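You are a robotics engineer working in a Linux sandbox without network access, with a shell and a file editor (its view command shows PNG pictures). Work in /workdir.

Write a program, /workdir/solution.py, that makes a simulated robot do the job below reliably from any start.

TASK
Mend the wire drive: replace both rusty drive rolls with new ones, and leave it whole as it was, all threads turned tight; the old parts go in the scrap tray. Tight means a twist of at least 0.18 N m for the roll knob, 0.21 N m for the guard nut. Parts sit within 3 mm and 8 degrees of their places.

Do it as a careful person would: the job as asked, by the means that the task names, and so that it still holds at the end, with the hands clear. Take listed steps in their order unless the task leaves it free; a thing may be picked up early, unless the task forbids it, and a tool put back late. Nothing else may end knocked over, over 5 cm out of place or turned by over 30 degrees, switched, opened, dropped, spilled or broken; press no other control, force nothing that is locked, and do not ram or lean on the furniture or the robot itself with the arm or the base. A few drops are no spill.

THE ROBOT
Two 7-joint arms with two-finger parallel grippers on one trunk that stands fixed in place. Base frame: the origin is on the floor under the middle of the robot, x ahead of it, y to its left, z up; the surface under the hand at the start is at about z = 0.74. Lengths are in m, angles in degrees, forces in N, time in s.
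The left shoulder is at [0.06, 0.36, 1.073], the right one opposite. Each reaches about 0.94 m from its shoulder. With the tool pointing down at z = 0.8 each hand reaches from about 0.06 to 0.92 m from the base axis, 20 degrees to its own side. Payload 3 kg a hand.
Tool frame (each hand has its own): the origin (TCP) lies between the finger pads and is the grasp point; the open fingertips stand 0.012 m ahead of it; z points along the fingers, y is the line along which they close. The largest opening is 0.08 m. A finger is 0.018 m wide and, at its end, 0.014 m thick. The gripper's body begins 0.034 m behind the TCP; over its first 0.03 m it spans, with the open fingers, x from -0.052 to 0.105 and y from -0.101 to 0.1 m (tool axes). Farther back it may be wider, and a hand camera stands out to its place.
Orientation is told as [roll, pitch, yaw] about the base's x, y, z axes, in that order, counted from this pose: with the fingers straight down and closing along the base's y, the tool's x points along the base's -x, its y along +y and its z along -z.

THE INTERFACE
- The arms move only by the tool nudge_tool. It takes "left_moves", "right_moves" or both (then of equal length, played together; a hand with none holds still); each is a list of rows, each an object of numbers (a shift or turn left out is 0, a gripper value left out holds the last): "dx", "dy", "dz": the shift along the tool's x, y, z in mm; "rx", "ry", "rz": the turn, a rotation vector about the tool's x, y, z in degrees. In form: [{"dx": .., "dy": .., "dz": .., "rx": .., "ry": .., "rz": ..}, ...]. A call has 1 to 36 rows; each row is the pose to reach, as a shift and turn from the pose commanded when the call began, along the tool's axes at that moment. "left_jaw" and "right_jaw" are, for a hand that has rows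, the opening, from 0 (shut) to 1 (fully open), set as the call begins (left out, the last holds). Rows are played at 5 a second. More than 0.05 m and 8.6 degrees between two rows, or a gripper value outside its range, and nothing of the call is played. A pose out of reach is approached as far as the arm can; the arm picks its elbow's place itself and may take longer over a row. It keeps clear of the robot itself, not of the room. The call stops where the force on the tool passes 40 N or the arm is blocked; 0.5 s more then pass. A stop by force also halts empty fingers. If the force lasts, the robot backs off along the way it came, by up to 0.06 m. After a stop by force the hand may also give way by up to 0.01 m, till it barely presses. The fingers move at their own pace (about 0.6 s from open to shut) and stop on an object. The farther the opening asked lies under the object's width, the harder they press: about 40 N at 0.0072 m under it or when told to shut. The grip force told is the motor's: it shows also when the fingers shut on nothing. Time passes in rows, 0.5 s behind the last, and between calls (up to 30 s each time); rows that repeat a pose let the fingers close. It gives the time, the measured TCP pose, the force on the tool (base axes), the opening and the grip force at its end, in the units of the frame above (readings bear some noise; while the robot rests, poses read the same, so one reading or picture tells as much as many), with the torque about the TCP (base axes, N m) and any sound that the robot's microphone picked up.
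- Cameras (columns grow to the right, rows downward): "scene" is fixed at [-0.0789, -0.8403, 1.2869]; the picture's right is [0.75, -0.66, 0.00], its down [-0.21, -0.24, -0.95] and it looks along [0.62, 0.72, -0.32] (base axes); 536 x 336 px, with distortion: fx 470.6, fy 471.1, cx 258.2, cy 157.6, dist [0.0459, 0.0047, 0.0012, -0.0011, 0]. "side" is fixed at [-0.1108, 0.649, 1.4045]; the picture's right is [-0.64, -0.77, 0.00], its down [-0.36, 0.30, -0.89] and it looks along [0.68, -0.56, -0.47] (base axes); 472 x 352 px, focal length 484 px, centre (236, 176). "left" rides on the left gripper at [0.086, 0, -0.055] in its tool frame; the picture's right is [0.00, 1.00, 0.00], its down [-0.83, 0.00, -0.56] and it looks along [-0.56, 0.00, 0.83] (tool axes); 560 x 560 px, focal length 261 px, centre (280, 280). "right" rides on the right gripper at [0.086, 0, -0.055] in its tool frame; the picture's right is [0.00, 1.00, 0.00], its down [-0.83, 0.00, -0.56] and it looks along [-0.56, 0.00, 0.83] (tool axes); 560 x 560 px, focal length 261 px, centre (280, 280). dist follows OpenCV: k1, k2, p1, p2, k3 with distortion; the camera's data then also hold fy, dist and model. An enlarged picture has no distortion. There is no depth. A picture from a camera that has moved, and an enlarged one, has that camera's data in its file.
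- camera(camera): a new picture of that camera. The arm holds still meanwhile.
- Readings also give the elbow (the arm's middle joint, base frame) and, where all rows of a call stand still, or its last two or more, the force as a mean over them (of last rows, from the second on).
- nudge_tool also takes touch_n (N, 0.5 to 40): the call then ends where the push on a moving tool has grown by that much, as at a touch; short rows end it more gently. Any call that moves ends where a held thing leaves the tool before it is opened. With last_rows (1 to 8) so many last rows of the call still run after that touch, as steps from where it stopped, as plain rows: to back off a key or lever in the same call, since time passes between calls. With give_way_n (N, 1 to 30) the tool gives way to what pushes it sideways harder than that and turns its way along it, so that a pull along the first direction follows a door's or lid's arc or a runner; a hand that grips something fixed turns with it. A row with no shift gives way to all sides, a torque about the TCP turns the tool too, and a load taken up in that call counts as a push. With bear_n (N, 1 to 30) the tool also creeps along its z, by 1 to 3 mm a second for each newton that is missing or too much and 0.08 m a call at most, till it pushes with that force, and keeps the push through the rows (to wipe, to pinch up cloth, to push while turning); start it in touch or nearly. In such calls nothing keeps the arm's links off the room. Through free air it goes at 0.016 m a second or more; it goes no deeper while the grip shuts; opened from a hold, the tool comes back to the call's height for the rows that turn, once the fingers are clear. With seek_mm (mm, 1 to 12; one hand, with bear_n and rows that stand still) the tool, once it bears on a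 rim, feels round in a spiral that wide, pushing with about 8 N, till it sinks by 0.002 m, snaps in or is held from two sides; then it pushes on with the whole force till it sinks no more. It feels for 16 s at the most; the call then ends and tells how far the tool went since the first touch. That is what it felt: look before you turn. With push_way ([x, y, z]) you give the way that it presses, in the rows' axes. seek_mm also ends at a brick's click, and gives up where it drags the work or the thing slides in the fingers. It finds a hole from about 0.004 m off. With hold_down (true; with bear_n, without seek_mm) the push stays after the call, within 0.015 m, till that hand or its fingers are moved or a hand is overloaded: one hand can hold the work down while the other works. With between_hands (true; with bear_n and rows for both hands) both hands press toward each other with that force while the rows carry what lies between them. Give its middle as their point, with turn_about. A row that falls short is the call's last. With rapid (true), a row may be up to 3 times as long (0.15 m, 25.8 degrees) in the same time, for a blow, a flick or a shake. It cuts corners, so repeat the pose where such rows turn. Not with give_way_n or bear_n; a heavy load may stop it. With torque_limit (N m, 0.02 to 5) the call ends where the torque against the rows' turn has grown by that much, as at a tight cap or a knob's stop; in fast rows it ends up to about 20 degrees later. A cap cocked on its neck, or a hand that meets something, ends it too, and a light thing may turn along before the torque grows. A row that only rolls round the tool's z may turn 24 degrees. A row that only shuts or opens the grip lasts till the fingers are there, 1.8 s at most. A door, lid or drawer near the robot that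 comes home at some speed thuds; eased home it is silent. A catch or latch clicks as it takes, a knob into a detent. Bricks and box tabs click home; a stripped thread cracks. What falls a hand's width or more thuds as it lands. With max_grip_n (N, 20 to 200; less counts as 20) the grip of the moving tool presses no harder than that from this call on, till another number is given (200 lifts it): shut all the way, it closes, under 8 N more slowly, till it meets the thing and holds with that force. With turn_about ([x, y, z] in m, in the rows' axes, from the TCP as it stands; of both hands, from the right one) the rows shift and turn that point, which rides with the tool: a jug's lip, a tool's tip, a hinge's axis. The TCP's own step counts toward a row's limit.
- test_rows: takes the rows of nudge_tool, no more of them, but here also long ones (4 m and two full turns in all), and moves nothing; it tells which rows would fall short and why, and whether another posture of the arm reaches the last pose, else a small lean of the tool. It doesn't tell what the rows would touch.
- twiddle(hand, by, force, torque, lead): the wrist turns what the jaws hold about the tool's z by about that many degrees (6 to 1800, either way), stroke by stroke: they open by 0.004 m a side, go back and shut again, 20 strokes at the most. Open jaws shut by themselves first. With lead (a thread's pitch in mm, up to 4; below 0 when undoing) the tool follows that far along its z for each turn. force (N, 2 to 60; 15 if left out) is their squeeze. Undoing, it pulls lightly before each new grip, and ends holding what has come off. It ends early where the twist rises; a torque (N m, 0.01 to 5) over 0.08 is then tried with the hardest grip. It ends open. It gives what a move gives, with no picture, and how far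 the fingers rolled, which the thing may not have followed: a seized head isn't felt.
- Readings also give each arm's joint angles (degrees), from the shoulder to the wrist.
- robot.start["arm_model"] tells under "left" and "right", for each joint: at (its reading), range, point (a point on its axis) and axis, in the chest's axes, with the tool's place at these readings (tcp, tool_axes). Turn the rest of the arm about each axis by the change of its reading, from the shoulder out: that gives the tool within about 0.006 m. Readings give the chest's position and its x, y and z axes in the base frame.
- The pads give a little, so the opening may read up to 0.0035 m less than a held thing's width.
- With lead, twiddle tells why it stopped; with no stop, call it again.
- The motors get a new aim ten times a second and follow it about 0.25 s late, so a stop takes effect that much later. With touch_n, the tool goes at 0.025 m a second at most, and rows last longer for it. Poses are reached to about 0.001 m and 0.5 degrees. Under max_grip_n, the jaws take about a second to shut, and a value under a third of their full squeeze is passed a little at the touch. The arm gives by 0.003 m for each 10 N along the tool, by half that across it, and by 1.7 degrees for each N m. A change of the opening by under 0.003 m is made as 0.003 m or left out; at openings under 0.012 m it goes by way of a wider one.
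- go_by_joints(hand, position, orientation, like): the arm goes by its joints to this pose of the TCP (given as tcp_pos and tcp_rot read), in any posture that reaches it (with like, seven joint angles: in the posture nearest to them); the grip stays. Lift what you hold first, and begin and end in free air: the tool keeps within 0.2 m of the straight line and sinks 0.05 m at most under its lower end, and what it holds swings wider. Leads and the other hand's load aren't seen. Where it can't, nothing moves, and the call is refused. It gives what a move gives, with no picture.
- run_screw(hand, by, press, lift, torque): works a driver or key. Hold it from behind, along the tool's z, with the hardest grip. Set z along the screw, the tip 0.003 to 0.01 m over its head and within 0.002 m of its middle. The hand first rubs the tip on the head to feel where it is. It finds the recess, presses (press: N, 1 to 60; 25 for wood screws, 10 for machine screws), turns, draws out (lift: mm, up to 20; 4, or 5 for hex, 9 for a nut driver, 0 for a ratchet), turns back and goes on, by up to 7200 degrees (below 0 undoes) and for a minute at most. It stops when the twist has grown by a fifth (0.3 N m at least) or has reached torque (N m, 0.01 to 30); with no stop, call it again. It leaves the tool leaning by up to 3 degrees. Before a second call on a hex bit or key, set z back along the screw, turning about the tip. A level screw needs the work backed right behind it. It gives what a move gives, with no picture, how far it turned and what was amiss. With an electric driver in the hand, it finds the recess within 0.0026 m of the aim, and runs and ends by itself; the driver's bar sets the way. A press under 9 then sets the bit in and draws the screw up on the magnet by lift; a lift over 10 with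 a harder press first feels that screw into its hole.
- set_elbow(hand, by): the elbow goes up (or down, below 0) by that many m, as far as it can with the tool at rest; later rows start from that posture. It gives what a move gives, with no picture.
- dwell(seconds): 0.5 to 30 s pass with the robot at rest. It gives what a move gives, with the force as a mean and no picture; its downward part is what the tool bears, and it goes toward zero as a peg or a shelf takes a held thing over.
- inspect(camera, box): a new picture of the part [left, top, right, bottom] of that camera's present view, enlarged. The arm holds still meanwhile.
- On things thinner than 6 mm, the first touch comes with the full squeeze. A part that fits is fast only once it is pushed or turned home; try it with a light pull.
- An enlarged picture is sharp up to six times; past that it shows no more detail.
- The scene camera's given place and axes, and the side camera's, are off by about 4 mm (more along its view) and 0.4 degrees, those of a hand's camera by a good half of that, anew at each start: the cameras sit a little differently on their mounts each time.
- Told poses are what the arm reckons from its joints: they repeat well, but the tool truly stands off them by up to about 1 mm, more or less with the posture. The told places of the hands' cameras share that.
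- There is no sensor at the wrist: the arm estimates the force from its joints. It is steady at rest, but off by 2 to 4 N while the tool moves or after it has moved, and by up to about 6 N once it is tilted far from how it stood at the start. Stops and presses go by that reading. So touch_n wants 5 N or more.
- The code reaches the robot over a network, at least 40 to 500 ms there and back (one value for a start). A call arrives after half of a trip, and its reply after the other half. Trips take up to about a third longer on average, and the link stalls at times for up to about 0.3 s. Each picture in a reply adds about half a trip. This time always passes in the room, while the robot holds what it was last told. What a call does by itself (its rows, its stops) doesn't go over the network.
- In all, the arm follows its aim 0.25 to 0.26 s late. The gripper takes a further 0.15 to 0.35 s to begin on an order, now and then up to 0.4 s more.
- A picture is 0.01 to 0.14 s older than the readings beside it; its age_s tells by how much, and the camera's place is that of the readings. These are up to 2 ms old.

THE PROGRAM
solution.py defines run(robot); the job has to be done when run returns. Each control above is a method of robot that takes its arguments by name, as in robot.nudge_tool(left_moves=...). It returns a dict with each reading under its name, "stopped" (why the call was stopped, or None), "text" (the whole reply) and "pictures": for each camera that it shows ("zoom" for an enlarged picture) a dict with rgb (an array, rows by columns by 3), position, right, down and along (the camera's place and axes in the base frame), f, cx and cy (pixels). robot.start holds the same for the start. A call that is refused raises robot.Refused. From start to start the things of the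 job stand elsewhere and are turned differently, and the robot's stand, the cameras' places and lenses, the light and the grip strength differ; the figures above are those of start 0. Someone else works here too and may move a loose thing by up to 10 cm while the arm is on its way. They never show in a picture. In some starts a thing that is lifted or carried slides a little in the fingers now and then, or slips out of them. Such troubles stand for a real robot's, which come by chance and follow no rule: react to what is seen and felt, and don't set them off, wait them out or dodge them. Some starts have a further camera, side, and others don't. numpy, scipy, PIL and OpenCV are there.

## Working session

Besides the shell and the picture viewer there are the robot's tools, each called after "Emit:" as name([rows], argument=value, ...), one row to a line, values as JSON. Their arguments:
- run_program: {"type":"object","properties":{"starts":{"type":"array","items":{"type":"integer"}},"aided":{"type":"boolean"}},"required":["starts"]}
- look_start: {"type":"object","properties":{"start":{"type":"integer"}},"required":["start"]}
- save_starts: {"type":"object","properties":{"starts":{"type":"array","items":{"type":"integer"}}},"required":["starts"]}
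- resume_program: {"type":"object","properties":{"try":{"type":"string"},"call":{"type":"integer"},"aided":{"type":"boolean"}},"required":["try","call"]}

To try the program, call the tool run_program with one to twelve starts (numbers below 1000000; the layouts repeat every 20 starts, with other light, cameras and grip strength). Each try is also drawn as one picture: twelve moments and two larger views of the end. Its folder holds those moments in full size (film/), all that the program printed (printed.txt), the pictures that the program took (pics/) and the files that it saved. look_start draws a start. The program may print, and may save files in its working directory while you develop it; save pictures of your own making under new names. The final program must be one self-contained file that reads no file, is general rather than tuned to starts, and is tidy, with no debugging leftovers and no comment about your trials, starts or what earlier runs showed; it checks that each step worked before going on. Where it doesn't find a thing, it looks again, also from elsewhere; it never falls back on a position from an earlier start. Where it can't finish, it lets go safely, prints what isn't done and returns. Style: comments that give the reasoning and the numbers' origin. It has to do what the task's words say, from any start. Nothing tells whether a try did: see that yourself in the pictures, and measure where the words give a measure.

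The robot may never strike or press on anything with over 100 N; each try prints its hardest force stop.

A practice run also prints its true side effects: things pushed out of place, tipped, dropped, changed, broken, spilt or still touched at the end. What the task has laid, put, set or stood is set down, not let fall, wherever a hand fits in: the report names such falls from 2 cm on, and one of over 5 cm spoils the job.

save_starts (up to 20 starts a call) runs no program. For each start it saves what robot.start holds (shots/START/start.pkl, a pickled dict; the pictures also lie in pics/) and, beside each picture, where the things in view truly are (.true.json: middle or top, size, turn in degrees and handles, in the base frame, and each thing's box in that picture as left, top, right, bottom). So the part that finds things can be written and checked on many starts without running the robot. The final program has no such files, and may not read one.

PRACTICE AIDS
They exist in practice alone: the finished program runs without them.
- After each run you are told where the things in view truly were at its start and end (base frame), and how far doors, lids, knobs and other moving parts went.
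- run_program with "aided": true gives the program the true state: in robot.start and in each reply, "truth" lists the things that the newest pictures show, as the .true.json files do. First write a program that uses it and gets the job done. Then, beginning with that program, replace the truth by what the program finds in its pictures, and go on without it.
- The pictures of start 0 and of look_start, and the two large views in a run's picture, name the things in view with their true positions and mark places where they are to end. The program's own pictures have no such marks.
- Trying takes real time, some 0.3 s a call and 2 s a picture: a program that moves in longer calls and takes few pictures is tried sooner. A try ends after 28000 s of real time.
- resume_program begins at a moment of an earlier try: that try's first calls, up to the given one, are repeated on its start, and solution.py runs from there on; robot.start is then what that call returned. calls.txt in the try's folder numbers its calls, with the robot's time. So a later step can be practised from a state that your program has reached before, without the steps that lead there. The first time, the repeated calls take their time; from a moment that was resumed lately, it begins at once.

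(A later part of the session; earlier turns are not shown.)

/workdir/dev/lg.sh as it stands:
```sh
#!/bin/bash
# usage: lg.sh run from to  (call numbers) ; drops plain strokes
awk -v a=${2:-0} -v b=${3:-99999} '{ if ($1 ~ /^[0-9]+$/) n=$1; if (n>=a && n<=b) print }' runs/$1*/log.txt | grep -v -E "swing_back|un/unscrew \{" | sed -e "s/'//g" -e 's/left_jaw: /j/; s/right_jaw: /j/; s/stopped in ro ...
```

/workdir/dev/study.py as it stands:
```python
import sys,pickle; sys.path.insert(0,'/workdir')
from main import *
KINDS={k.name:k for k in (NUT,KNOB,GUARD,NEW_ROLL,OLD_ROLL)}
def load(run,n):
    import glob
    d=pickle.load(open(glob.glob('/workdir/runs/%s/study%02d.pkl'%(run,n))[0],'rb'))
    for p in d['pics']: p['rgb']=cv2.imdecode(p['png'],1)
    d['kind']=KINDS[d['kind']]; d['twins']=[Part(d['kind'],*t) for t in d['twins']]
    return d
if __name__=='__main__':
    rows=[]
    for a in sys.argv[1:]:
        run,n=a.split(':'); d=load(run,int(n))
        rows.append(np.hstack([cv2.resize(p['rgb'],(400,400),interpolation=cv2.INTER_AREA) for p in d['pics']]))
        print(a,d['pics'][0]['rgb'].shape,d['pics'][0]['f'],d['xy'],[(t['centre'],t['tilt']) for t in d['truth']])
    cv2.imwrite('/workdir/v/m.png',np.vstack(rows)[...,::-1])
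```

```bash
cd /workdir; cat > dev/st.sh <<'E'
#!/bin/bash
# usage: st.sh run from to : studies, plans and stops
awk -v a=${2:-0} -v b=${3:-99999} '{ if ($1 ~ /^[0-9]+$/) n=$1; if (n>=a && n<=b) print n": "$0 }' runs/$1/log.txt | grep -E "## (readings (study|THROW|FAIL)|plan|Trying)|STOP|drag" | grep -v "touch\]" | sed -E 's/## readings //; s/array//g; s/  */ /g; s/np.float64//g; s/[0-9.]+s (\(|None)/\1/; s/[][(),]//g; s/\. / /g; s/'"'"'//g' | cut -c1-${W:-170}
E
chmod +x dev/st.sh; for a in "028_start3 100 625" "028_start9 330 512" "028_start12 330 504" "028_start15 100 300" "028_start18 340 410"; do echo "== $a"; dev/st.sh $a | awk '/None/{k++; if(k>2) next} !/None/{k=0} {print}'; done
```

```text
== 028_start3 100 625
149: THROW roll knob False -67.70828060759877
160: study 1 None 501 -75 748 180
172: study 2 None 501 -75 748 180 666 -44 818 0
336: FAIL the roll knob is not to be found
353: THROW new roll True 0.0
363: study 19 635 -10 797 tilt 1 470 163 747 0 634 -10 797 0
363: ## plan 316 right 628 -9 807  1 34 177 0.0 35.0
386: study 20  501 -256 747 tilt 1 470 163 747 0  501 -256 747 0
399: 399 886s R travel/move/<genexpr> p665.512.7921.2 r-1.1-70.078.5 F-2-17 Tz-0.19 o54.8/43 STOPstopped in row 3 right hand: the force on the tool passed its limit at 45
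399: ## Trying again for the right hand cant get to 0.662 0.008 0.9 .
419: THROW guard True -46.498144642261245
430: study 21 532 64 770 tilt 161 532 63 771 159
440: study 22 531 63 772 tilt 158 532 63 771 159
440: ## plan 224 left 533 136 774 -24 -23 -81 0.0 65.0
461: study 23 569 182 818 tilt 90 570 181 818 90
461: ## plan 331 left 570 183 892  -0 -35 -92 0.0 55.0
473: ## Trying again for the left hand cant get to  0.43 -0.11 1.016.
477: FAIL the left hand cant get to  0.433 -0.104 1.016
494: THROW rusty roll True 0.0
506: study 24 549 -12 752 tilt 4 548 -13 751 180 666 -44 803 0
514: study 25 549 -13 752 tilt 5 548 -13 751 180 666 -44 803 0
514: ## plan 340 right 548 -12 758 -4 -2 16 0.0 0.0
540: study 26  431 -130 747 tilt 10 
554: study 27 476 87 754 tilt 1 
565: THROW guard nut True 0.0
577: study 28  587 -108 754 tilt 4 
585: study 29  587 -108 754 tilt 1 
596: THROW guard nut True -41.30441513341307
609: study 30 708 6 804 tilt 2 
617: study 31 707 6 804 tilt 1 
617: FAIL the guard nut lies where no hand gets at it
== 028_start9 330 512
332: study 10 570 18 751 tilt 9 569 18 748 0
343: THROW roll knob True -67.22343836677337
354: study 11 None 
366: study 12 None 766 -44 818 0
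457: study 21 844 -3 844 tilt 93 766 -44 818 0
468: study 22 None 766 -44 818 0
479: study 23 None 766 -44 818 0
512: FAIL the roll knob is not to be found
== 028_start12 330 504
341: study 10  590 -103 742 tilt 179  591 -101 750 180
341: ## plan 138 right  590 -103 754  1 1 83 0.0 0.0
362: study 11  609 -129 743 tilt 178  610 -127 750 180
362: ## plan 138 right  609 -129 755  0 2 16 0.0 0.0
383: study 12  610 -130 742 tilt 179  611 -127 750 180
383: ## plan 138 right  610 -130 754  -0 -1 187 0.0 0.0
405: study 13  610 -129 742 tilt 179 
405: ## plan 138 right  610 -129 754 -0 -1 43 0.0 0.0
426: study 14  610 -131 742 tilt 180  611 -128 750 180
426: ## plan 138 right  610 -131 754  -0 0 132 0.0 0.0
448: study 15  610 -130 743 tilt 179 
448: ## plan 138 right  610 -130 755  0 1 52 0.0 0.0
469: study 16  610 -130 743 tilt 179 
469: ## plan 138 right  611 -130 755  -0 -1 190 0.0 0.0
491: study 17  611 -129 743 tilt 180  612 -127 750 180
491: ## plan 138 right  611 -129 755  0 -0 183 0.0 0.0
504: FAIL the guard nut could not be put right
== 028_start15 100 300
134: THROW rusty roll True 0.0
144: study 1  709 -111 800 tilt 14  709 -111 801 169  666 -144 803 0
144: FAIL the rusty roll lies where no hand gets at it
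160: THROW guard True 0.0
170: study 2  710 -375 764 tilt 173  710 -375 762 180
178: study 3  710 -375 761 tilt 180  710 -375 762 180
178: ## plan 233 right  639 -359 763  -0 -25 -13 0.0 65.0
201: study 4  639 -361 817 tilt 90  639 -362 818 90
201: ## plan 330 right  639 -363 891  -0 -35 92 0.0 55.0
211: 211 426s R travel/move/<genexpr> p510.0-299.6918.7 r0.354.789.9 F-200 Tz0.24 o13.3/0 STOPstopped in row 3 right hand: the held thing left the tool; cp is now the mea
211: ## Trying again for the guard slipped out of the right hand.
221: study 5  649 -346 761 tilt 178  649 -347 762 180
229: study 6  649 -347 761 tilt 180  649 -347 762 180
229: ## plan 140 right  687 -408 763  0 0 -58 0.0 0.0
252: study 7  741 -381 761 tilt 180  741 -381 762 180
252: ## plan 233 right  689 -329 762  -0 -25 -45 0.0 65.0
274: study 8  681 -330 817 tilt 90  681 -330 818 90
274: ## plan 330 right  681 -331 891  -0 -35 92 0.0 55.0
297: study 9  511 -373 760 tilt 0  510 -373 762 0
== 028_start18 340 410
344: study 11  523 -254 747 tilt 179  523 -254 750 180
344: ## plan 233 right  521 -251 755  -0 -24 -51 0.0 55.0
372: study 12  498 -265 758 tilt 89  498 -262 757 90
372: ## plan 333 right  499 -267 764  7 -14 87 0.0 55.0
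395: ## Trying again for the left hand cant get to  0.438 -0.311 0.9 .
400: ## Trying again for the left hand cant get to  0.438 -0.311 0.9 .
405: FAIL the left hand cant get to  0.438 -0.311 0.9 
```

```bash
cd /workdir; W=250 dev/lg.sh 028_start3 388 400; echo; W=330 dev/lg.sh 028_start3 466 476; echo; W=330 dev/lg.sh 028_start18 386 397;  cd dev; python study.py 028_start3:1 028_start9:11 028_start3:30 028_start15:1
```

```text
388 865s R travel/move/<genexpr> {j1.0} p460.2,-69.0,884.6 r0.1,-0.1,90.0 F-1,1,1 Tz0.07 o80.0/0  
389 R me/measure/sight/look inspect
## measure guard True [460.1 -69.5] dir 89.8
390 868s R travel/move/<genexpr>  p460.0,-68.8,899.9 r0.1,-0.1,90.0 F-1,-1,2 Tz-0.02 o80.0/0  
391 869s R travel/move/<genexpr> {j0.888} p460.1,-68.8,899.9 r0.1,-0.1,90.0 F-1,-1,2 Tz-0.01 o71.0/0  
392 870s R travel/move/<genexpr> {j0.888} p459.4,-69.5,884.7 r-0.3,0.2,89.5 F1,-0,2 Tz0.10 o71.0/0  
393 872s R close_on/move/<genexpr>  p460.4,-69.5,804.0 r0.1,0.0,89.5 F0,2,0 Tz0.11 o71.0/0  
394 876s R close_on/lower/feel {touch_n: 10} p460.6,-69.3,775.6 r0.2,0.0,90.0 F0,0,1 Tz0.04 o71.0/0  
395 878s R pick_up/close_on/shut {j0.0} p460.5,-69.3,775.6 r0.2,0.0,90.0 F0,0,1 Tz0.05 o54.8/43   <roll_guard 461,-69,762 y-90 t0>
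396 879s R pick_up/move/<genexpr>  p460.3,-69.5,814.4 r0.2,0.0,90.0 F-1,-1,0 Tz0.02 o54.8/43   <roll_guard 460,-70,801 y-90 t0>
397 881s R travel/move/<genexpr>  p459.9,-70.0,949.4 r-0.4,0.0,89.9 F0,-2,0 Tz0.02 o54.8/43   <roll_guard 460,-70,936 y-90 t1>
398 885s R travel/move/<genexpr>  p662.1,7.1,949.9 r-0.7,-68.5,77.9 F-2,-2,-0 Tz-0.24 o54.8/43   <roll_guard 665,20,945 y-102 t68>
399 886s R travel/move/<genexpr>  p665.5,12.7,921.2 r-1.1,-70.0,78.5 F-2,-1,7 Tz-0.19 o54.8/43 STOP[row 3: the force on the tool passed its limit at 45 N (the readings are from after the stop); cp is now the measured one] [stops so far: 1, the hardes
## Trying again, for the right hand cant get to [0.662 0.008 0.9  ].
400 888s R rise/move/<genexpr>  p665.3,12.6,949.0 r-0.2,-68.5,78.6 F-1,-3,-0 Tz-0.18 o54.8/43  [stops so far: 1, the hardest at 45 N] <roll_guard 668,25,944 y-101 t68>

466 1052s L recover/fetch/feel {touch_n: 10} p569.9,182.2,891.6 r-0.1,-35.2,-91.5 F0,-2,1 Tz0.12 o68.7/0  [stops so far: 1, the hardest at 45 N]
467 1054s L recover/fetch/shut {j0.0} p569.8,182.0,891.8 r-0.2,-35.2,-91.4 F0,-2,1 Tz0.12 o54.6/42  [stops so far: 1, the hardest at 45 N] <roll_guard 570,181,818 y-16 t90>
468 1057s L recover/fetch/feel {touch_n: 15} p569.9,182.8,916.9 r-0.2,-35.2,-91.4 F-0,-2,-1 Tz0.20 o54.6/43  [stops so far: 1, the hardest at 45 N] <roll_guard 570,182,843 y-13 t90>
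469 1060s L travel/move/<genexpr>  p570.1,182.5,1015.0 r-0.1,-35.2,-91.5 F-1,-3,0 Tz0.28 o54.6/43  [stops so far: 1, the hardest at 45 N] <roll_guard 570,181,942 y-13 t90>
470 1065s L travel/move/<genexpr>  p433.2,-103.8,1016.2 r0.1,53.1,-90.2 F2,-1,-1 Tz0.45 o54.6/43  [stops so far: 1, the hardest at 45 N] <roll_guard 434,-30,1013 y89 t2>
471 1066s L travel/move/<genexpr>  p433.5,-103.3,1016.0 r0.0,53.0,-90.3 F2,-2,-1 Tz0.41 o54.6/42  [stops so far: 1, the hardest at 45 N] <roll_guard 434,-30,1013 y90 t2>
472 1068s L travel/move/<genexpr>  p433.2,-103.9,1015.5 r0.0,53.0,-90.3 F1,-0,-1 Tz0.35 o54.6/43  [stops so far: 1, the hardest at 45 N] <roll_guard 434,-30,1012 y90 t2>
473 1069s L travel/move/<genexpr>  p433.2,-103.9,1015.5 r0.0,53.0,-90.3 F1,-0,-1 Tz0.35 o54.6/43  [stops so far: 1, the hardest at 45 N]
## Trying again, for the left hand cant get to [ 0.43  -0.11   1.016].
474 1070s L rise/move/<genexpr>  p433.2,-103.9,1015.5 r0.0,53.0,-90.3 F1,-0,-2 Tz0.34 o54.6/43  [stops so far: 1, the hardest at 45 N]
475 1072s L rise/move/<genexpr>  p433.2,-103.9,1015.5 r0.0,53.0,-90.3 F1,-0,-2 Tz0.33 o54.6/43  [stops so far: 1, the hardest at 45 N]
476 1073s L rise/move/<genexpr>  p433.2,-103.9,1015.5 r0.0,53.0,-90.3 F1,-0,-2 Tz0.33 o54.6/43  [stops so far: 1, the hardest at 45 N]

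386 812s R set_aside/set_down/open {j0.525} p480.1,-270.0,759.4 r-0.2,54.9,90.3 F1,0,-0 Tz-0.08 o41.6/0   <guard_nut 479,-267,750 y-7 t0>
387 813s R rise/move/<genexpr>  p479.5,-270.2,804.6 r-0.2,54.9,90.3 F0,2,-2 Tz-0.05 o41.6/0  
388 816s R rise/move/<genexpr>  p479.5,-270.2,804.7 r0.1,0.3,90.7 F-0,0,-1 Tz0.06 o41.6/0  
389 818s R rise/move/<genexpr>  p479.3,-269.7,949.7 r0.1,0.3,90.7 F1,0,-0 Tz-0.02 o41.6/0  
390 821s R rest/move/<genexpr>  p450.7,-451.3,1069.6 r0.2,-0.2,-0.1 F-0,0,-3 Tz0.09 o41.6/0  
391 826s L travel/move/<genexpr> {j1.0} p436.3,-302.8,901.4 r0.3,-0.1,54.3 F-1,3,1 Tz-0.02 o79.9/0  
392 827s L travel/move/<genexpr> {j1.0} p437.8,-302.6,901.8 r0.2,0.1,54.3 F-1,2,1 Tz0.03 o79.9/0  
393 828s L travel/move/<genexpr> {j1.0} p437.6,-304.1,901.7 r0.2,0.1,54.3 F1,2,0 Tz0.02 o79.9/0  
394 829s L travel/move/<genexpr> {j1.0} p437.9,-303.9,901.7 r0.2,0.1,54.3 F1,2,0 Tz0.02 o79.9/0  
395 830s L travel/move/<genexpr> {j1.0} p437.9,-303.9,901.7 r0.2,0.1,54.3 F1,2,0 Tz0.01 o79.9/0  
## Trying again, for the left hand cant get to [ 0.438 -0.311  0.9  ].
396 831s L rise/move/<genexpr>  p437.7,-303.4,902.0 r-0.2,-0.1,54.4 F0,2,-1 Tz0.00 o79.9/0  
397 832s L travel/move/<genexpr> {j1.0} p437.6,-303.5,901.9 r-0.2,-0.2,54.4 F0,2,-1 Tz-0.01 o79.9/0  
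028_start3:1 (560, 560, 3) 745.7 [0.5105 0.0053] [([0.501, -0.075, 0.748], 180)]
028_start9:11 (560, 560, 3) 730.8 [0.7233 0.0796] []
028_start3:30 (560, 560, 3) 709.5 [0.6456 0.0111] []
028_start15:1 (560, 560, 3) 676.7 [ 0.6703 -0.1314] [([0.709, -0.111, 0.801], 169), ([0.666, -0.144, 0.803], 0)]
```

View /workdir/v/m.png

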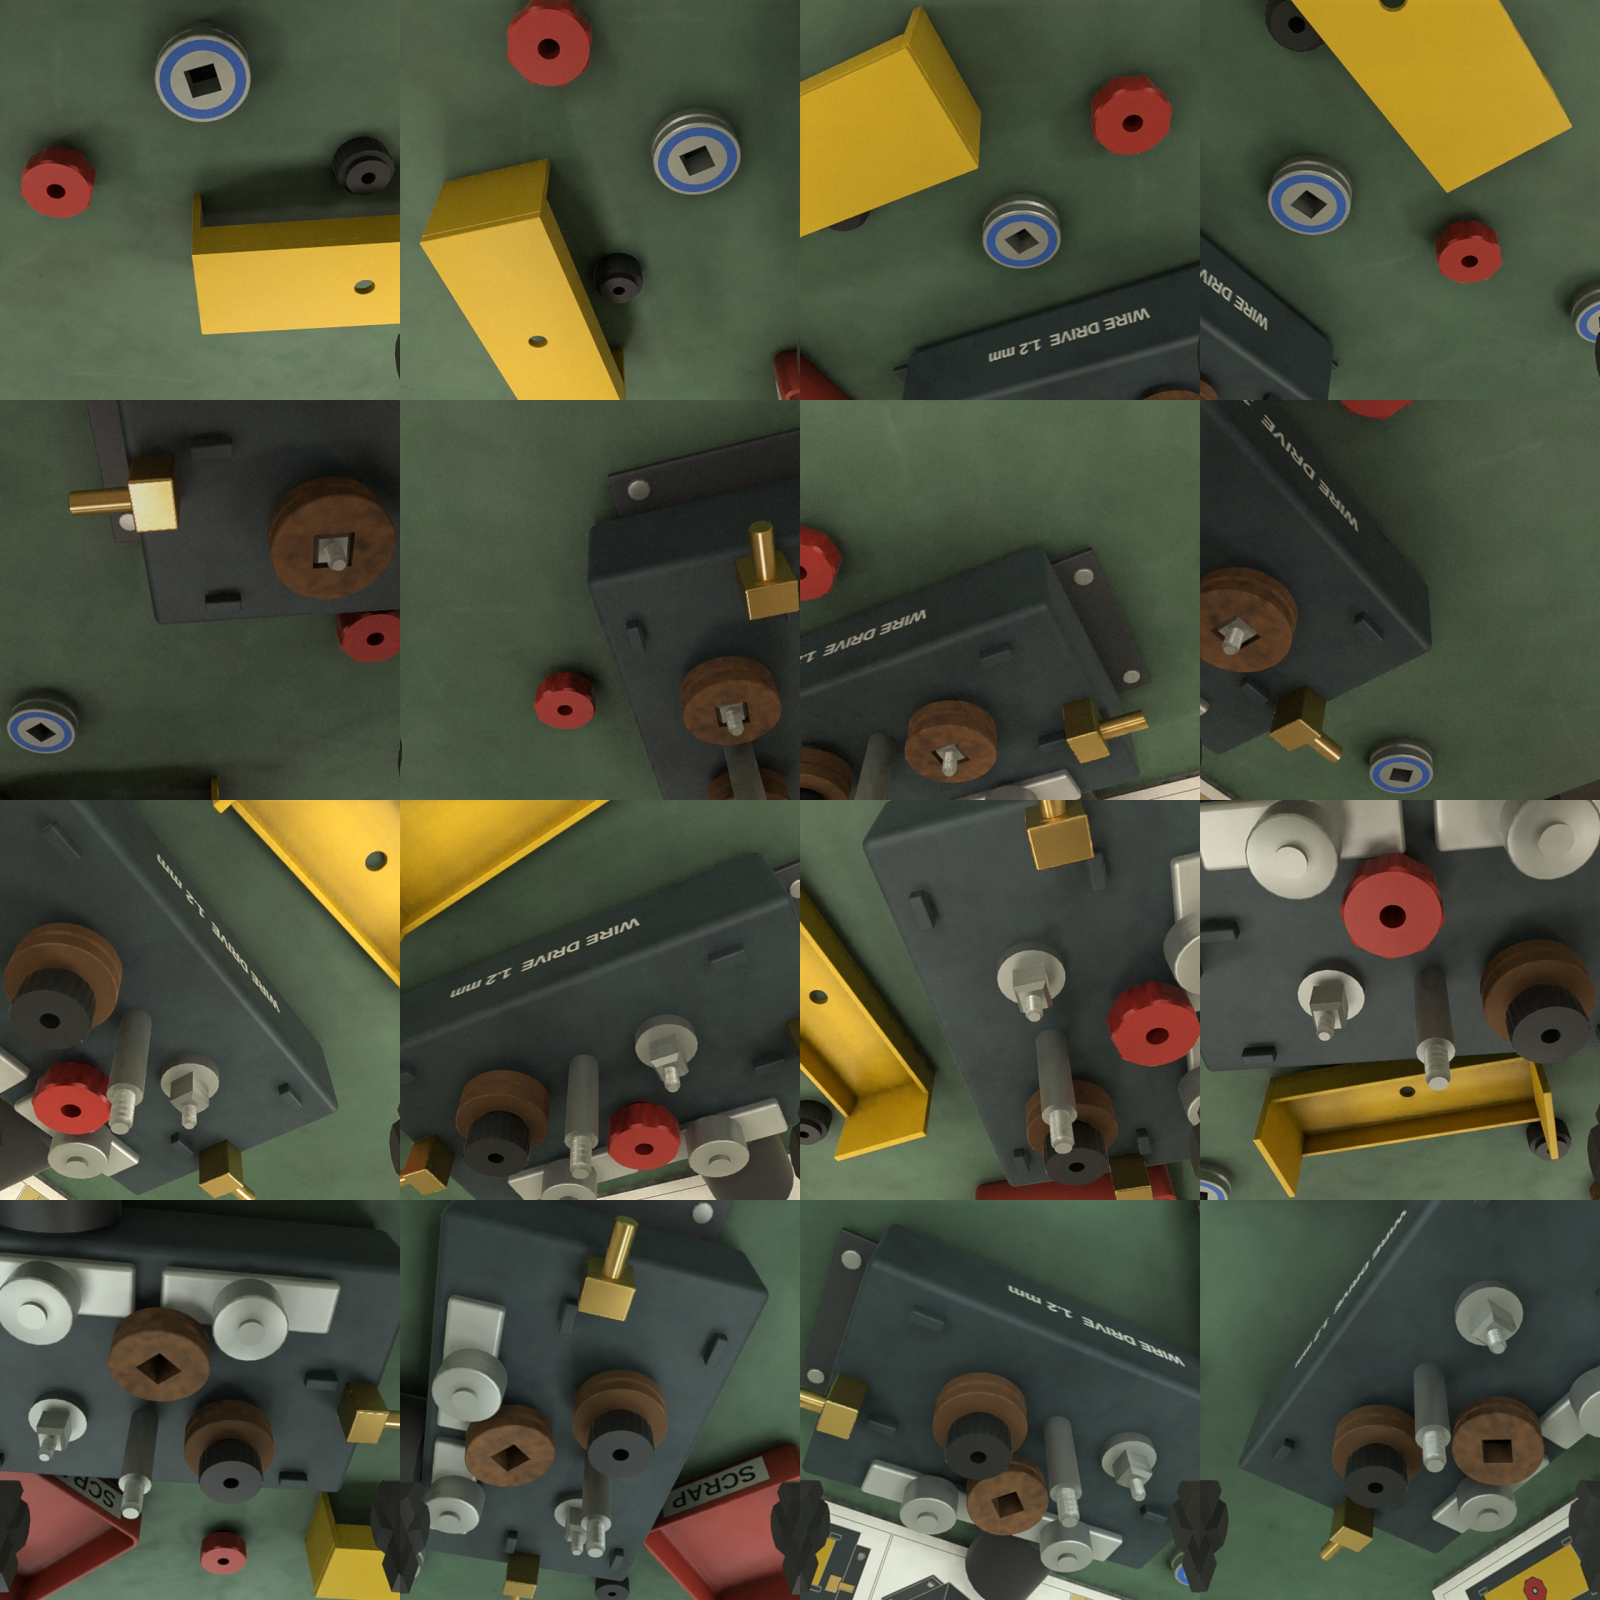

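```bash
cd /workdir; wc -l main.py; sed -n 1,420p main.py
```

```text
1577 main.py
"""Mend the wire drive: swap both rusty drive rolls for new ones.

The leaflet builds the drive as rolls, roll knobs, guard, guard nut. The program undoes
that from the top, lays the old rolls in the scrap tray and builds it up again in the
leaflet's order. The hands point straight down, so a pose is a point and a yaw; they lean
only to fetch a part that has fallen or been moved, and to turn it right side up again.
Lengths are in m and angles in degrees. The parts' sizes were measured in enlarged
pictures of the hand cameras; all places come from the pictures of the present run.
"""
from dataclasses import dataclass, field
from typing import Callable

import cv2
import numpy as np
from scipy.ndimage import map_coordinates
from scipy.optimize import minimize
from scipy.spatial.transform import Rotation

# Heights: the bench is given, the rest is the drive's build.
BENCH = 0.740
TRAY_FLOOR = BENCH + 0.004
TRAY_RIM = BENCH + 0.030
DECK = BENCH + 0.050          # top of the drive's housing; the guard stands on it
ROLL_SEAT = DECK + 0.006      # shoulder of a shaft
POST_TOP = DECK + 0.056       # tip of the guard's stud
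HEADROOM = 0.018              # between a carried part and the post, the tallest thing here
TRAVEL = POST_TOP + HEADROOM + 0.036    # TCP height on the way; the guard hangs 36 mm under it
HOVER = 0.100                 # TCP over a part's top for a close look; open fingers clear all

SHAFT_OFFSET = 0.039          # each shaft from the post, along the guard
# The bare drive as boxes from the post: along the guard, toward the front, and their tops.
DRIVE = [((-0.118, 0.118), (-0.081, 0.044), BENCH + 0.004),     # foot
         ((-0.102, 0.102), (-0.081, 0.044), DECK),              # housing
         ((0.015, 0.065), (-0.150, -0.080), DECK),              # motor
         ((-0.072, 0.072), (-0.071, -0.050), DECK + 0.007),     # idlers' arms
         ((-0.054, 0.054), (-0.076, -0.046), DECK + 0.024),     # idlers
         ((0.088, 0.124), (-0.031, -0.014), DECK + 0.023),      # wire guides
         ((-0.124, -0.088), (-0.031, -0.014), DECK + 0.023),
         ((0.033, 0.045), (-0.006, 0.006), DECK + 0.029),       # shafts
         ((-0.045, -0.033), (-0.006, 0.006), DECK + 0.029),
         ((-0.006, 0.006), (-0.006, 0.006), POST_TOP)]          # post
TRAY_SIZE = (0.135, 0.115)

# A hand that points down ends 0.80 m from its shoulder (arm model); stay short of that.
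REACH = 0.793
EASY_REACH = 0.770            # leaves the elbow bent enough for fine work
LEANING_REACH = 0.620         # leaves a hand free to lean any way
FULL_OPENING = 0.08

THREAD_TURNS = 6.0            # of knobs and nut alike, from catching to sitting
GRIP = 40                     # N; the pads then slip before a thread takes harm
TRIES = 4
UPRIGHT = (0.0, 0.0)          # roll and pitch of a hand that points straight down


class Unfinished(Exception):
    """A step failed and has no way left to succeed."""


class Blocked(Unfinished):
    """A hand met something, or fell short, in a move that should have been free."""


class Dropped(Unfinished):
    """The held part has left the fingers."""


# ---------------------------------------------------------------- geometry

def unit(angle):
    return np.array([np.cos(np.radians(angle)), np.sin(np.radians(angle))])


def turned(points, angle):
    """2D points (rows) turned about the origin."""
    c, s = unit(angle)
    return np.asarray(points, float) @ np.array([[c, s], [-s, c]])


def nearest_turn(angle, period, to=0.0):
    """The angle that equals `angle` modulo `period` and lies nearest to `to`."""
    return to + (angle - to + period / 2) % period - period / 2


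def distance(a, b):
    return float(np.linalg.norm(np.subtract(a, b)))


def at(xy, z):
    return np.array([xy[0], xy[1], z], float)


def block(x, y, z, step=0.008):
    """Points on the faces of a box that is given as three pairs of bounds."""
    ticks = [np.linspace(a, b, int(abs(b - a) / step) + 2) for a, b in (x, y, z)]
    points = np.stack(np.meshgrid(*ticks), axis=-1).reshape(-1, 3)
    return points[((points == points.min(0)) | (points == points.max(0))).any(1)]


def rectangle(length, width):
    return np.array([(a * length / 2, b * width / 2) for a in (1, -1) for b in (1, -1)])


def drum(radius, *heights):
    """Points on circles round the z axis."""
    return np.array([at(radius * unit(angle), z) for angle in range(0, 360, 15) for z in heights])


def about_z(angle):
    return Rotation.from_euler("z", angle, degrees=True).as_matrix()


X, Y, Z = np.eye(3)
FINGERS_DOWN = np.diag([-1.0, 1.0, -1.0])


def tool_axes(rpy):
    return Rotation.from_euler("xyz", rpy, degrees=True).as_matrix() @ FINGERS_DOWN


def angle_between(axes, other):
    return float(np.degrees(Rotation.from_matrix(axes.T @ other).magnitude()))


def tool_angles(axes, yaw):
    """Roll, pitch and yaw of the tool's axes, with the yaw counted on from the given one."""
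    angles = Rotation.from_matrix(axes @ FINGERS_DOWN).as_euler("xyz", degrees=True)
    return np.array([angles[0], angles[1], nearest_turn(angles[2], 360, yaw)])


# ---------------------------------------------------------------- pictures

def colour_mask(rgb, hue, spread, saturation, value=30):
    """Pixels within `spread` of a hue (OpenCV's 0..180). Hue holds from light to light."""
    h, s, v = cv2.split(cv2.cvtColor(rgb, cv2.COLOR_RGB2HSV).astype(int))
    return (np.abs((h - hue + 90) % 180 - 90) <= spread) & (s >= saturation) & (v >= value)


def red(rgb):
    return colour_mask(rgb, 1, 6, 115)


def yellow(rgb):
    return colour_mask(rgb, 24, 7, 130, 60)


def blue(rgb):
    """The ring on a new roll, however dim; the bluish housing has as much green as blue."""
    r, g, b = cv2.split(rgb.astype(int))
    return (b > 1.2 * r + 5) & (b > 1.04 * g + 3)


def rust(rgb):
    return colour_mask(rgb, 13, 6, 80, 20)


def green(rgb):
    return colour_mask(rgb, 63, 20, 40, 25)


def black(rgb):
    """Dark grey without a tint. The bench in the same picture shows the colour cast: against it
    a knob has 24 % more red and 18 % more blue, the housing 6 % and 25 %, a shadow neither."""
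    bench, smooth = green(rgb), cv2.GaussianBlur(rgb.astype(np.float32), (0, 0), 1.0) + 2
    r, g, b = cv2.split(smooth / (np.median(smooth[bench], axis=0) if bench.any() else np.array([80, 100, 80])))
    # The knob's dim sides take on some of the tint of what it lies on.
    slack = np.interp(g, (0.25, 0.45), (0.22, 0.10))
    return (r / g > 1.25 - slack) & (r / g < 1.25 + 2 * slack) & (np.abs(b / g - 1.18) < slack) & (g < 0.85) & rgb.any(2)


class Plan:
    """A picture redrawn on a level plane: rows run along x, columns along y."""

    def __init__(self, picture, middle, z, half, step):
        n = int(round(half / step))
        self.corner = np.asarray(middle, float) - n * step
        self.step, self.z, self.lens = step, z, picture["position"]
        ticks = np.arange(2 * n + 1) * step
        x, y = np.meshgrid(self.corner[0] + ticks, self.corner[1] + ticks, indexing="ij")
        self.columns, self.rows = project(picture, np.dstack([x, y, np.full_like(x, z)]))
        # Smooth away the grain, and whatever is finer than the plan's cells.
        pixels_a_cell = step * picture["f"] / distance(picture["position"], at(middle, z))
        source = cv2.GaussianBlur(picture["rgb"], (0, 0), max(0.5, 0.5 * pixels_a_cell))
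        self.rgb = cv2.remap(source, self.columns.astype(np.float32) - 0.5,
                             self.rows.astype(np.float32) - 0.5, cv2.INTER_LINEAR)

    def sample(self, layer, points):
        cells = ((np.asarray(points) - self.corner) / self.step).astype(np.float32)
        return cv2.remap(layer.astype(np.float32), cells[..., 1].copy(), cells[..., 0].copy(),
                         cv2.INTER_LINEAR, borderMode=cv2.BORDER_REPLICATE)

    def blobs(self, mask, height):
        """(middle, length, width, direction of the length) of each patch's tightest box.

        The things' tops lie in the plane and their sides reach `height` under it. A side that
        faces the camera draws its edge toward the camera's foot, which is undone here.
        """
        mask = cv2.morphologyEx(mask.astype(np.uint8), cv2.MORPH_CLOSE, np.ones((3, 3)))
        mask = cv2.morphologyEx(mask, cv2.MORPH_OPEN, np.ones((2, 2)))
        foot, stretch = self.lens[:2], 1 + height / (self.lens[2] - self.z)
        for outline in cv2.findContours(mask, cv2.RETR_EXTERNAL, cv2.CHAIN_APPROX_SIMPLE)[0]:
            middle, size, angle = cv2.minAreaRect(outline[:, 0, ::-1].astype(np.float32))
            middle = turned(self.corner + np.array(middle) * self.step - foot, -angle)
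            half = (np.array(size) + 1) * self.step / 2
            low, high = middle - half, middle + half
            low, high = np.maximum(low, low * stretch), np.minimum(high, high * stretch)
            a, b = high - low
            yield foot + turned((low + high) / 2, angle), max(a, b), min(a, b), angle if a >= b else angle + 90

    def share_around(self, mask, middle, radius):
        ring = middle + radius * unit(np.arange(0, 360, 10)).T
        return float(self.sample(mask, ring[None]).mean())


def project(picture, points):
    rays = np.asarray(points, float) - picture["position"]
    depth = np.maximum(rays @ picture["along"], 1e-3)
    return (picture["cx"] + picture["f"] * (rays @ picture["right"]) / depth,
            picture["cy"] + picture["f"] * (rays @ picture["down"]) / depth)


def fit_circle(picture, guess, z, radius, weights, search):
    """Middle of a circle within `search` of the guess, or None.

    `weights` mix red, green and blue into a shade that rises outward across the circle.
    """
    plan = Plan(picture, guess, z, radius + search + 0.003, 0.0002)
    shade = cv2.GaussianBlur(plan.rgb.astype(np.float32) @ np.float32(weights), (0, 0), 1.0)

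    # Coarse: the middle at which most gradients along the circle point outward. Their size is
    # capped at a few times the grain's, or a bright edge near by would outweigh a dim bore.
    slopes = np.array(np.gradient(shade))
    size = np.hypot(*slopes)
    slopes /= size + 3 * np.median(size) + 1e-3
    r = radius / plan.step
    i, j = np.mgrid[-int(r) - 4:int(r) + 5, -int(r) - 4:int(r) + 5]
    length = np.maximum(np.hypot(i, j), 1)
    band = np.exp(-0.5 * ((length - r) / 1.5) ** 2) / length
    score = sum(cv2.filter2D(slope, -1, (band * outward).astype(np.float32))
                for slope, outward in zip(slopes, (i, j)))
    cells = np.moveaxis(np.indices(score.shape), 0, -1) * plan.step + plan.corner
    score[np.linalg.norm(cells - guess, axis=2) > search] = -np.inf
    middle = cells[np.unravel_index(score.argmax(), score.shape)]

    # Fine: the steepest point on each of 60 spokes, and a circle through those that agree.
    spokes = unit(np.arange(0, 360, 6)).T
    radii = radius + np.linspace(-0.0012, 0.0012, 49)
    profiles = plan.sample(shade, middle + spokes[:, None] * radii[None, :, None])
    edge = radii[np.gradient(cv2.blur(profiles, (5, 1)), axis=1).argmax(1)]
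    inner, outer = profiles[:, :8].mean(1), profiles[:, -8:].mean(1)
    clear = outer - inner > 1.5 + 0.05 * np.abs(outer)
    design = np.column_stack([spokes, np.ones(len(spokes))])
    good = clear
    for tolerance in (0.0006, 0.0004, 0.0003):
        if good.mean() < 0.55:
            return None
        fit = np.linalg.lstsq(design[good], edge[good], rcond=None)[0]
        good = clear & (np.abs(design @ fit - edge) < tolerance)
    if good.mean() < 0.55 or abs(fit[2] - radius) > 0.0004 + 0.03 * radius:
        return None
    return middle + fit[:2]


def square_direction(picture, middle, z):
    """Direction (modulo 90) of the sides of a roll's 12.8 mm square hole."""
    plan = Plan(picture, middle, z, 0.012, 0.0001)
    shade = plan.rgb.astype(np.float32).sum(2)
    along = np.linspace(-0.0055, 0.0055, 23)

    def side(depth, angle):
        line = np.column_stack([np.full_like(along, depth), along])
        return plan.sample(shade, np.array([middle + turned(line, angle + k) for k in range(0, 360, 90)]))

    angles = np.arange(0, 90, 0.5)
    contrast = np.array([(side(0.0067, a) - side(0.0061, a)).mean() for a in angles])
    # The peak is flat-topped; its middle is the mean direction of its upper part.
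    weight = np.maximum(contrast - 0.7 * contrast.max(), 0)
    x, y = unit(4 * angles) @ weight
    return float(np.degrees(np.arctan2(y, x)) / 4)


def guard_direction(picture, middle, z):
    """Direction (modulo 180) of the guard's length: the main axis of its yellow patch."""
    plan = Plan(picture, middle, z, 0.1, 0.0005)
    # The opening drops the brass wire guides, which are thin, if they touch the patch.
    mask = cv2.morphologyEx(yellow(plan.rgb).astype(np.uint8), cv2.MORPH_OPEN, np.ones((5, 5)))
    outlines = cv2.findContours(mask, cv2.RETR_EXTERNAL, cv2.CHAIN_APPROX_SIMPLE)[0]
    if not outlines:
        return None
    m = cv2.moments(cv2.convexHull(max(outlines, key=cv2.contourArea)))
    if m["m00"] * plan.step ** 2 < 0.8 * GUARD.length * GUARD.width:
        return None
    return float(np.degrees(np.arctan2(2 * m["mu11"], m["mu02"] - m["mu20"])) / 2)


# ---------------------------------------------------------------- parts

@dataclass(frozen=True, eq=False)
class Kind:
    name: str
    width: float                # across the fingers
    length: float
    height: float
    grip: float                 # TCP over the part's top; the fingertips stay 3 mm over its rest
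    colour: Callable
    sides: float                # how far down its sides that colour shows
    pieces: tuple               # convex pieces, as points round the middle of its widest section
    mark: float = 0.0           # radius of the circle on its top that gives its middle
    shade: tuple = ()           # colour mix that rises outward across that circle
    pitch: float = 0.0          # of its thread: M6 and M8
    tight: float = 0.0          # N m, from the task

    @property
    def solid(self):
        return np.vstack(self.pieces)

    @property
    def crown(self):
        """Its top over that middle."""
        return self.solid[:, 2].max()


BRIGHTNESS, REDNESS, UNBLUE = (1 / 3, 1 / 3, 1 / 3), (1, 0, 0), (1, 0, -1)
# Nut and knob are a head on a narrower hub, the guard is a shallow lid on two end walls,
# and a roll is the same on both faces.
NUT_PIECES = drum(0.016, -0.0065, 0.0065), drum(0.0085, -0.0135, 0.0)
KNOB_PIECES = drum(0.013, -0.006, 0.006), drum(0.0095, -0.010, 0.0)
GUARD_PIECES = tuple(block(x, (-0.0275, 0.0275), (low, 0.022)) for x, low in
                     (((-0.078, 0.078), 0.004), ((-0.078, -0.072), -0.022), ((0.072, 0.078), -0.022)))
ROLL_PIECES = (drum(0.020, -0.007, 0.007),)
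NUT = Kind("guard nut", 0.032, 0.032, 0.020, -0.003, red, 0.006, NUT_PIECES, 0.0043, BRIGHTNESS, 0.00125, 0.21)
KNOB = Kind("roll knob", 0.026, 0.026, 0.016, 0.0, black, 0.012, KNOB_PIECES, 0.0033, BRIGHTNESS, 0.001, 0.18)
GUARD = Kind("guard", 0.055, 0.156, 0.044, -0.008, yellow, 0.044, GUARD_PIECES, 0.0047, REDNESS)
NEW_ROLL = Kind("new roll", 0.040, 0.040, 0.014, 0.001, blue, 0.0, ROLL_PIECES, 0.018, UNBLUE)
OLD_ROLL = Kind("rusty roll", 0.040, 0.040, 0.014, 0.001, rust, 0.014, ROLL_PIECES)


@dataclass(eq=False)
class Part:
    kind: Kind
    xy: np.ndarray
    foot: float = BENCH
    direction: float = 0.0      # of the guard's length, or of a roll's square hole
    loose: bool = True          # is neither on the drive nor scrapped
    lost: bool = False          # has to be looked at before it is taken: xy is only a hint
    fresh_grips: int = 0
    failed_grips: list = field(default_factory=list)

    @property
    def top(self):
        return self.foot + self.kind.height

    @property
    def pose(self):
        return at(self.xy, self.top - self.kind.crown), about_z(self.direction)


@dataclass
class Grip:
    """How a part sits in the hand."""
    width: float                # between the pads
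    points: np.ndarray          # the part's solid in the tool's axes
    lean: tuple = UPRIGHT       # of the hand when it sets the part down

    @classmethod
    def from_above(cls, kind):
        return cls(kind.width, (kind.solid - (kind.crown + kind.grip) * Z) @ FINGERS_DOWN)


def spot_parts(picture, kind, middle, half, foot=BENCH, ground=green):
    """Rough middles of the things of a kind that lie on `ground` at height `foot`."""
    plan = Plan(picture, middle, foot + kind.height, half, 0.001)
    around = ground(plan.rgb) if ground else None
    return [xy for xy, length, width, _ in plan.blobs(kind.colour(plan.rgb), kind.sides)
            if 0.75 * kind.length < length < kind.length + 0.012 and 0.7 * kind.width < width < kind.width + 0.007
            and (around is None or plan.share_around(around, xy, length / 2 + 0.012) > 0.3)]


def spot_trays(picture, middle, half):
    """(middle, direction of the length) of each red patch that has the tray's size."""
    plan = Plan(picture, middle, TRAY_RIM, half, 0.001)
    return [(xy, direction) for xy, length, width, direction in plan.blobs(red(plan.rgb), TRAY_RIM - BENCH)
            if abs(length - TRAY_SIZE[0]) < 0.015 and abs(width - TRAY_SIZE[1]) < 0.015]


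# ---------------------------------------------------------------- fallen parts

def outline(picture, pieces, middle, axes):
    """The pixels that convex pieces cover in a picture."""
    canvas = np.zeros(picture["rgb"].shape[:2], np.uint8)
    for piece in pieces:
        pixels = 16 * (np.column_stack(project(picture, middle + piece @ axes.T)) - 0.5)
        cv2.fillConvexPoly(canvas, cv2.convexHull(np.clip(pixels, -3e4, 3e4).astype(np.int32)), 1, shift=4)
    return canvas


def coloured_outline(picture, kind, middle, axes):
    """Bare steel mirrors the bench, so of a new roll only the near face's blue ring counts."""
    if kind is not NEW_ROLL:
        return outline(picture, kind.pieces, middle, axes)
    face = kind.pieces[0][::2] * (0.9, 0.9, -np.sign((picture["position"] - middle) @ axes[:, 2]))
    return outline(picture, [face], middle, axes)


def fit_pose(pictures, kind, xy, half, twins):
    """The middle and axes at which a part's outline best covers its colour, or None."""
    views = []
    for picture in pictures:    # at half size, which is still finer than 1 mm a pixel
        rgb = cv2.resize(picture["rgb"], None, fx=0.5, fy=0.5, interpolation=cv2.INTER_AREA)
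        view = {**picture, "rgb": rgb, "shade": cv2.GaussianBlur(rgb.mean(2), (0, 0), 1.0) + 2,
                **{key: picture[key] / 2 for key in ("f", "cx", "cy")}}
        mask = cv2.morphologyEx(kind.colour(rgb).astype(np.uint8), cv2.MORPH_CLOSE, np.ones((3, 3)))
        for twin in twins:
            mask[outline(view, [1.15 * kind.solid], *twin.pose) > 0] = 0
        cv2.drawContours(mask, cv2.findContours(mask, cv2.RETR_EXTERNAL, cv2.CHAIN_APPROX_SIMPLE)[0], -1, 1, -1)
        views.append((view, mask))

    # Roughly: the point whose lines of sight all meet a patch of the part's size.
    ticks = np.linspace(-half, half, 51)
    grid = np.stack(np.meshgrid(xy[0] + ticks, xy[1] + ticks, np.arange(BENCH + 0.006, TRAVEL - 0.03, 0.003)), -1)
```

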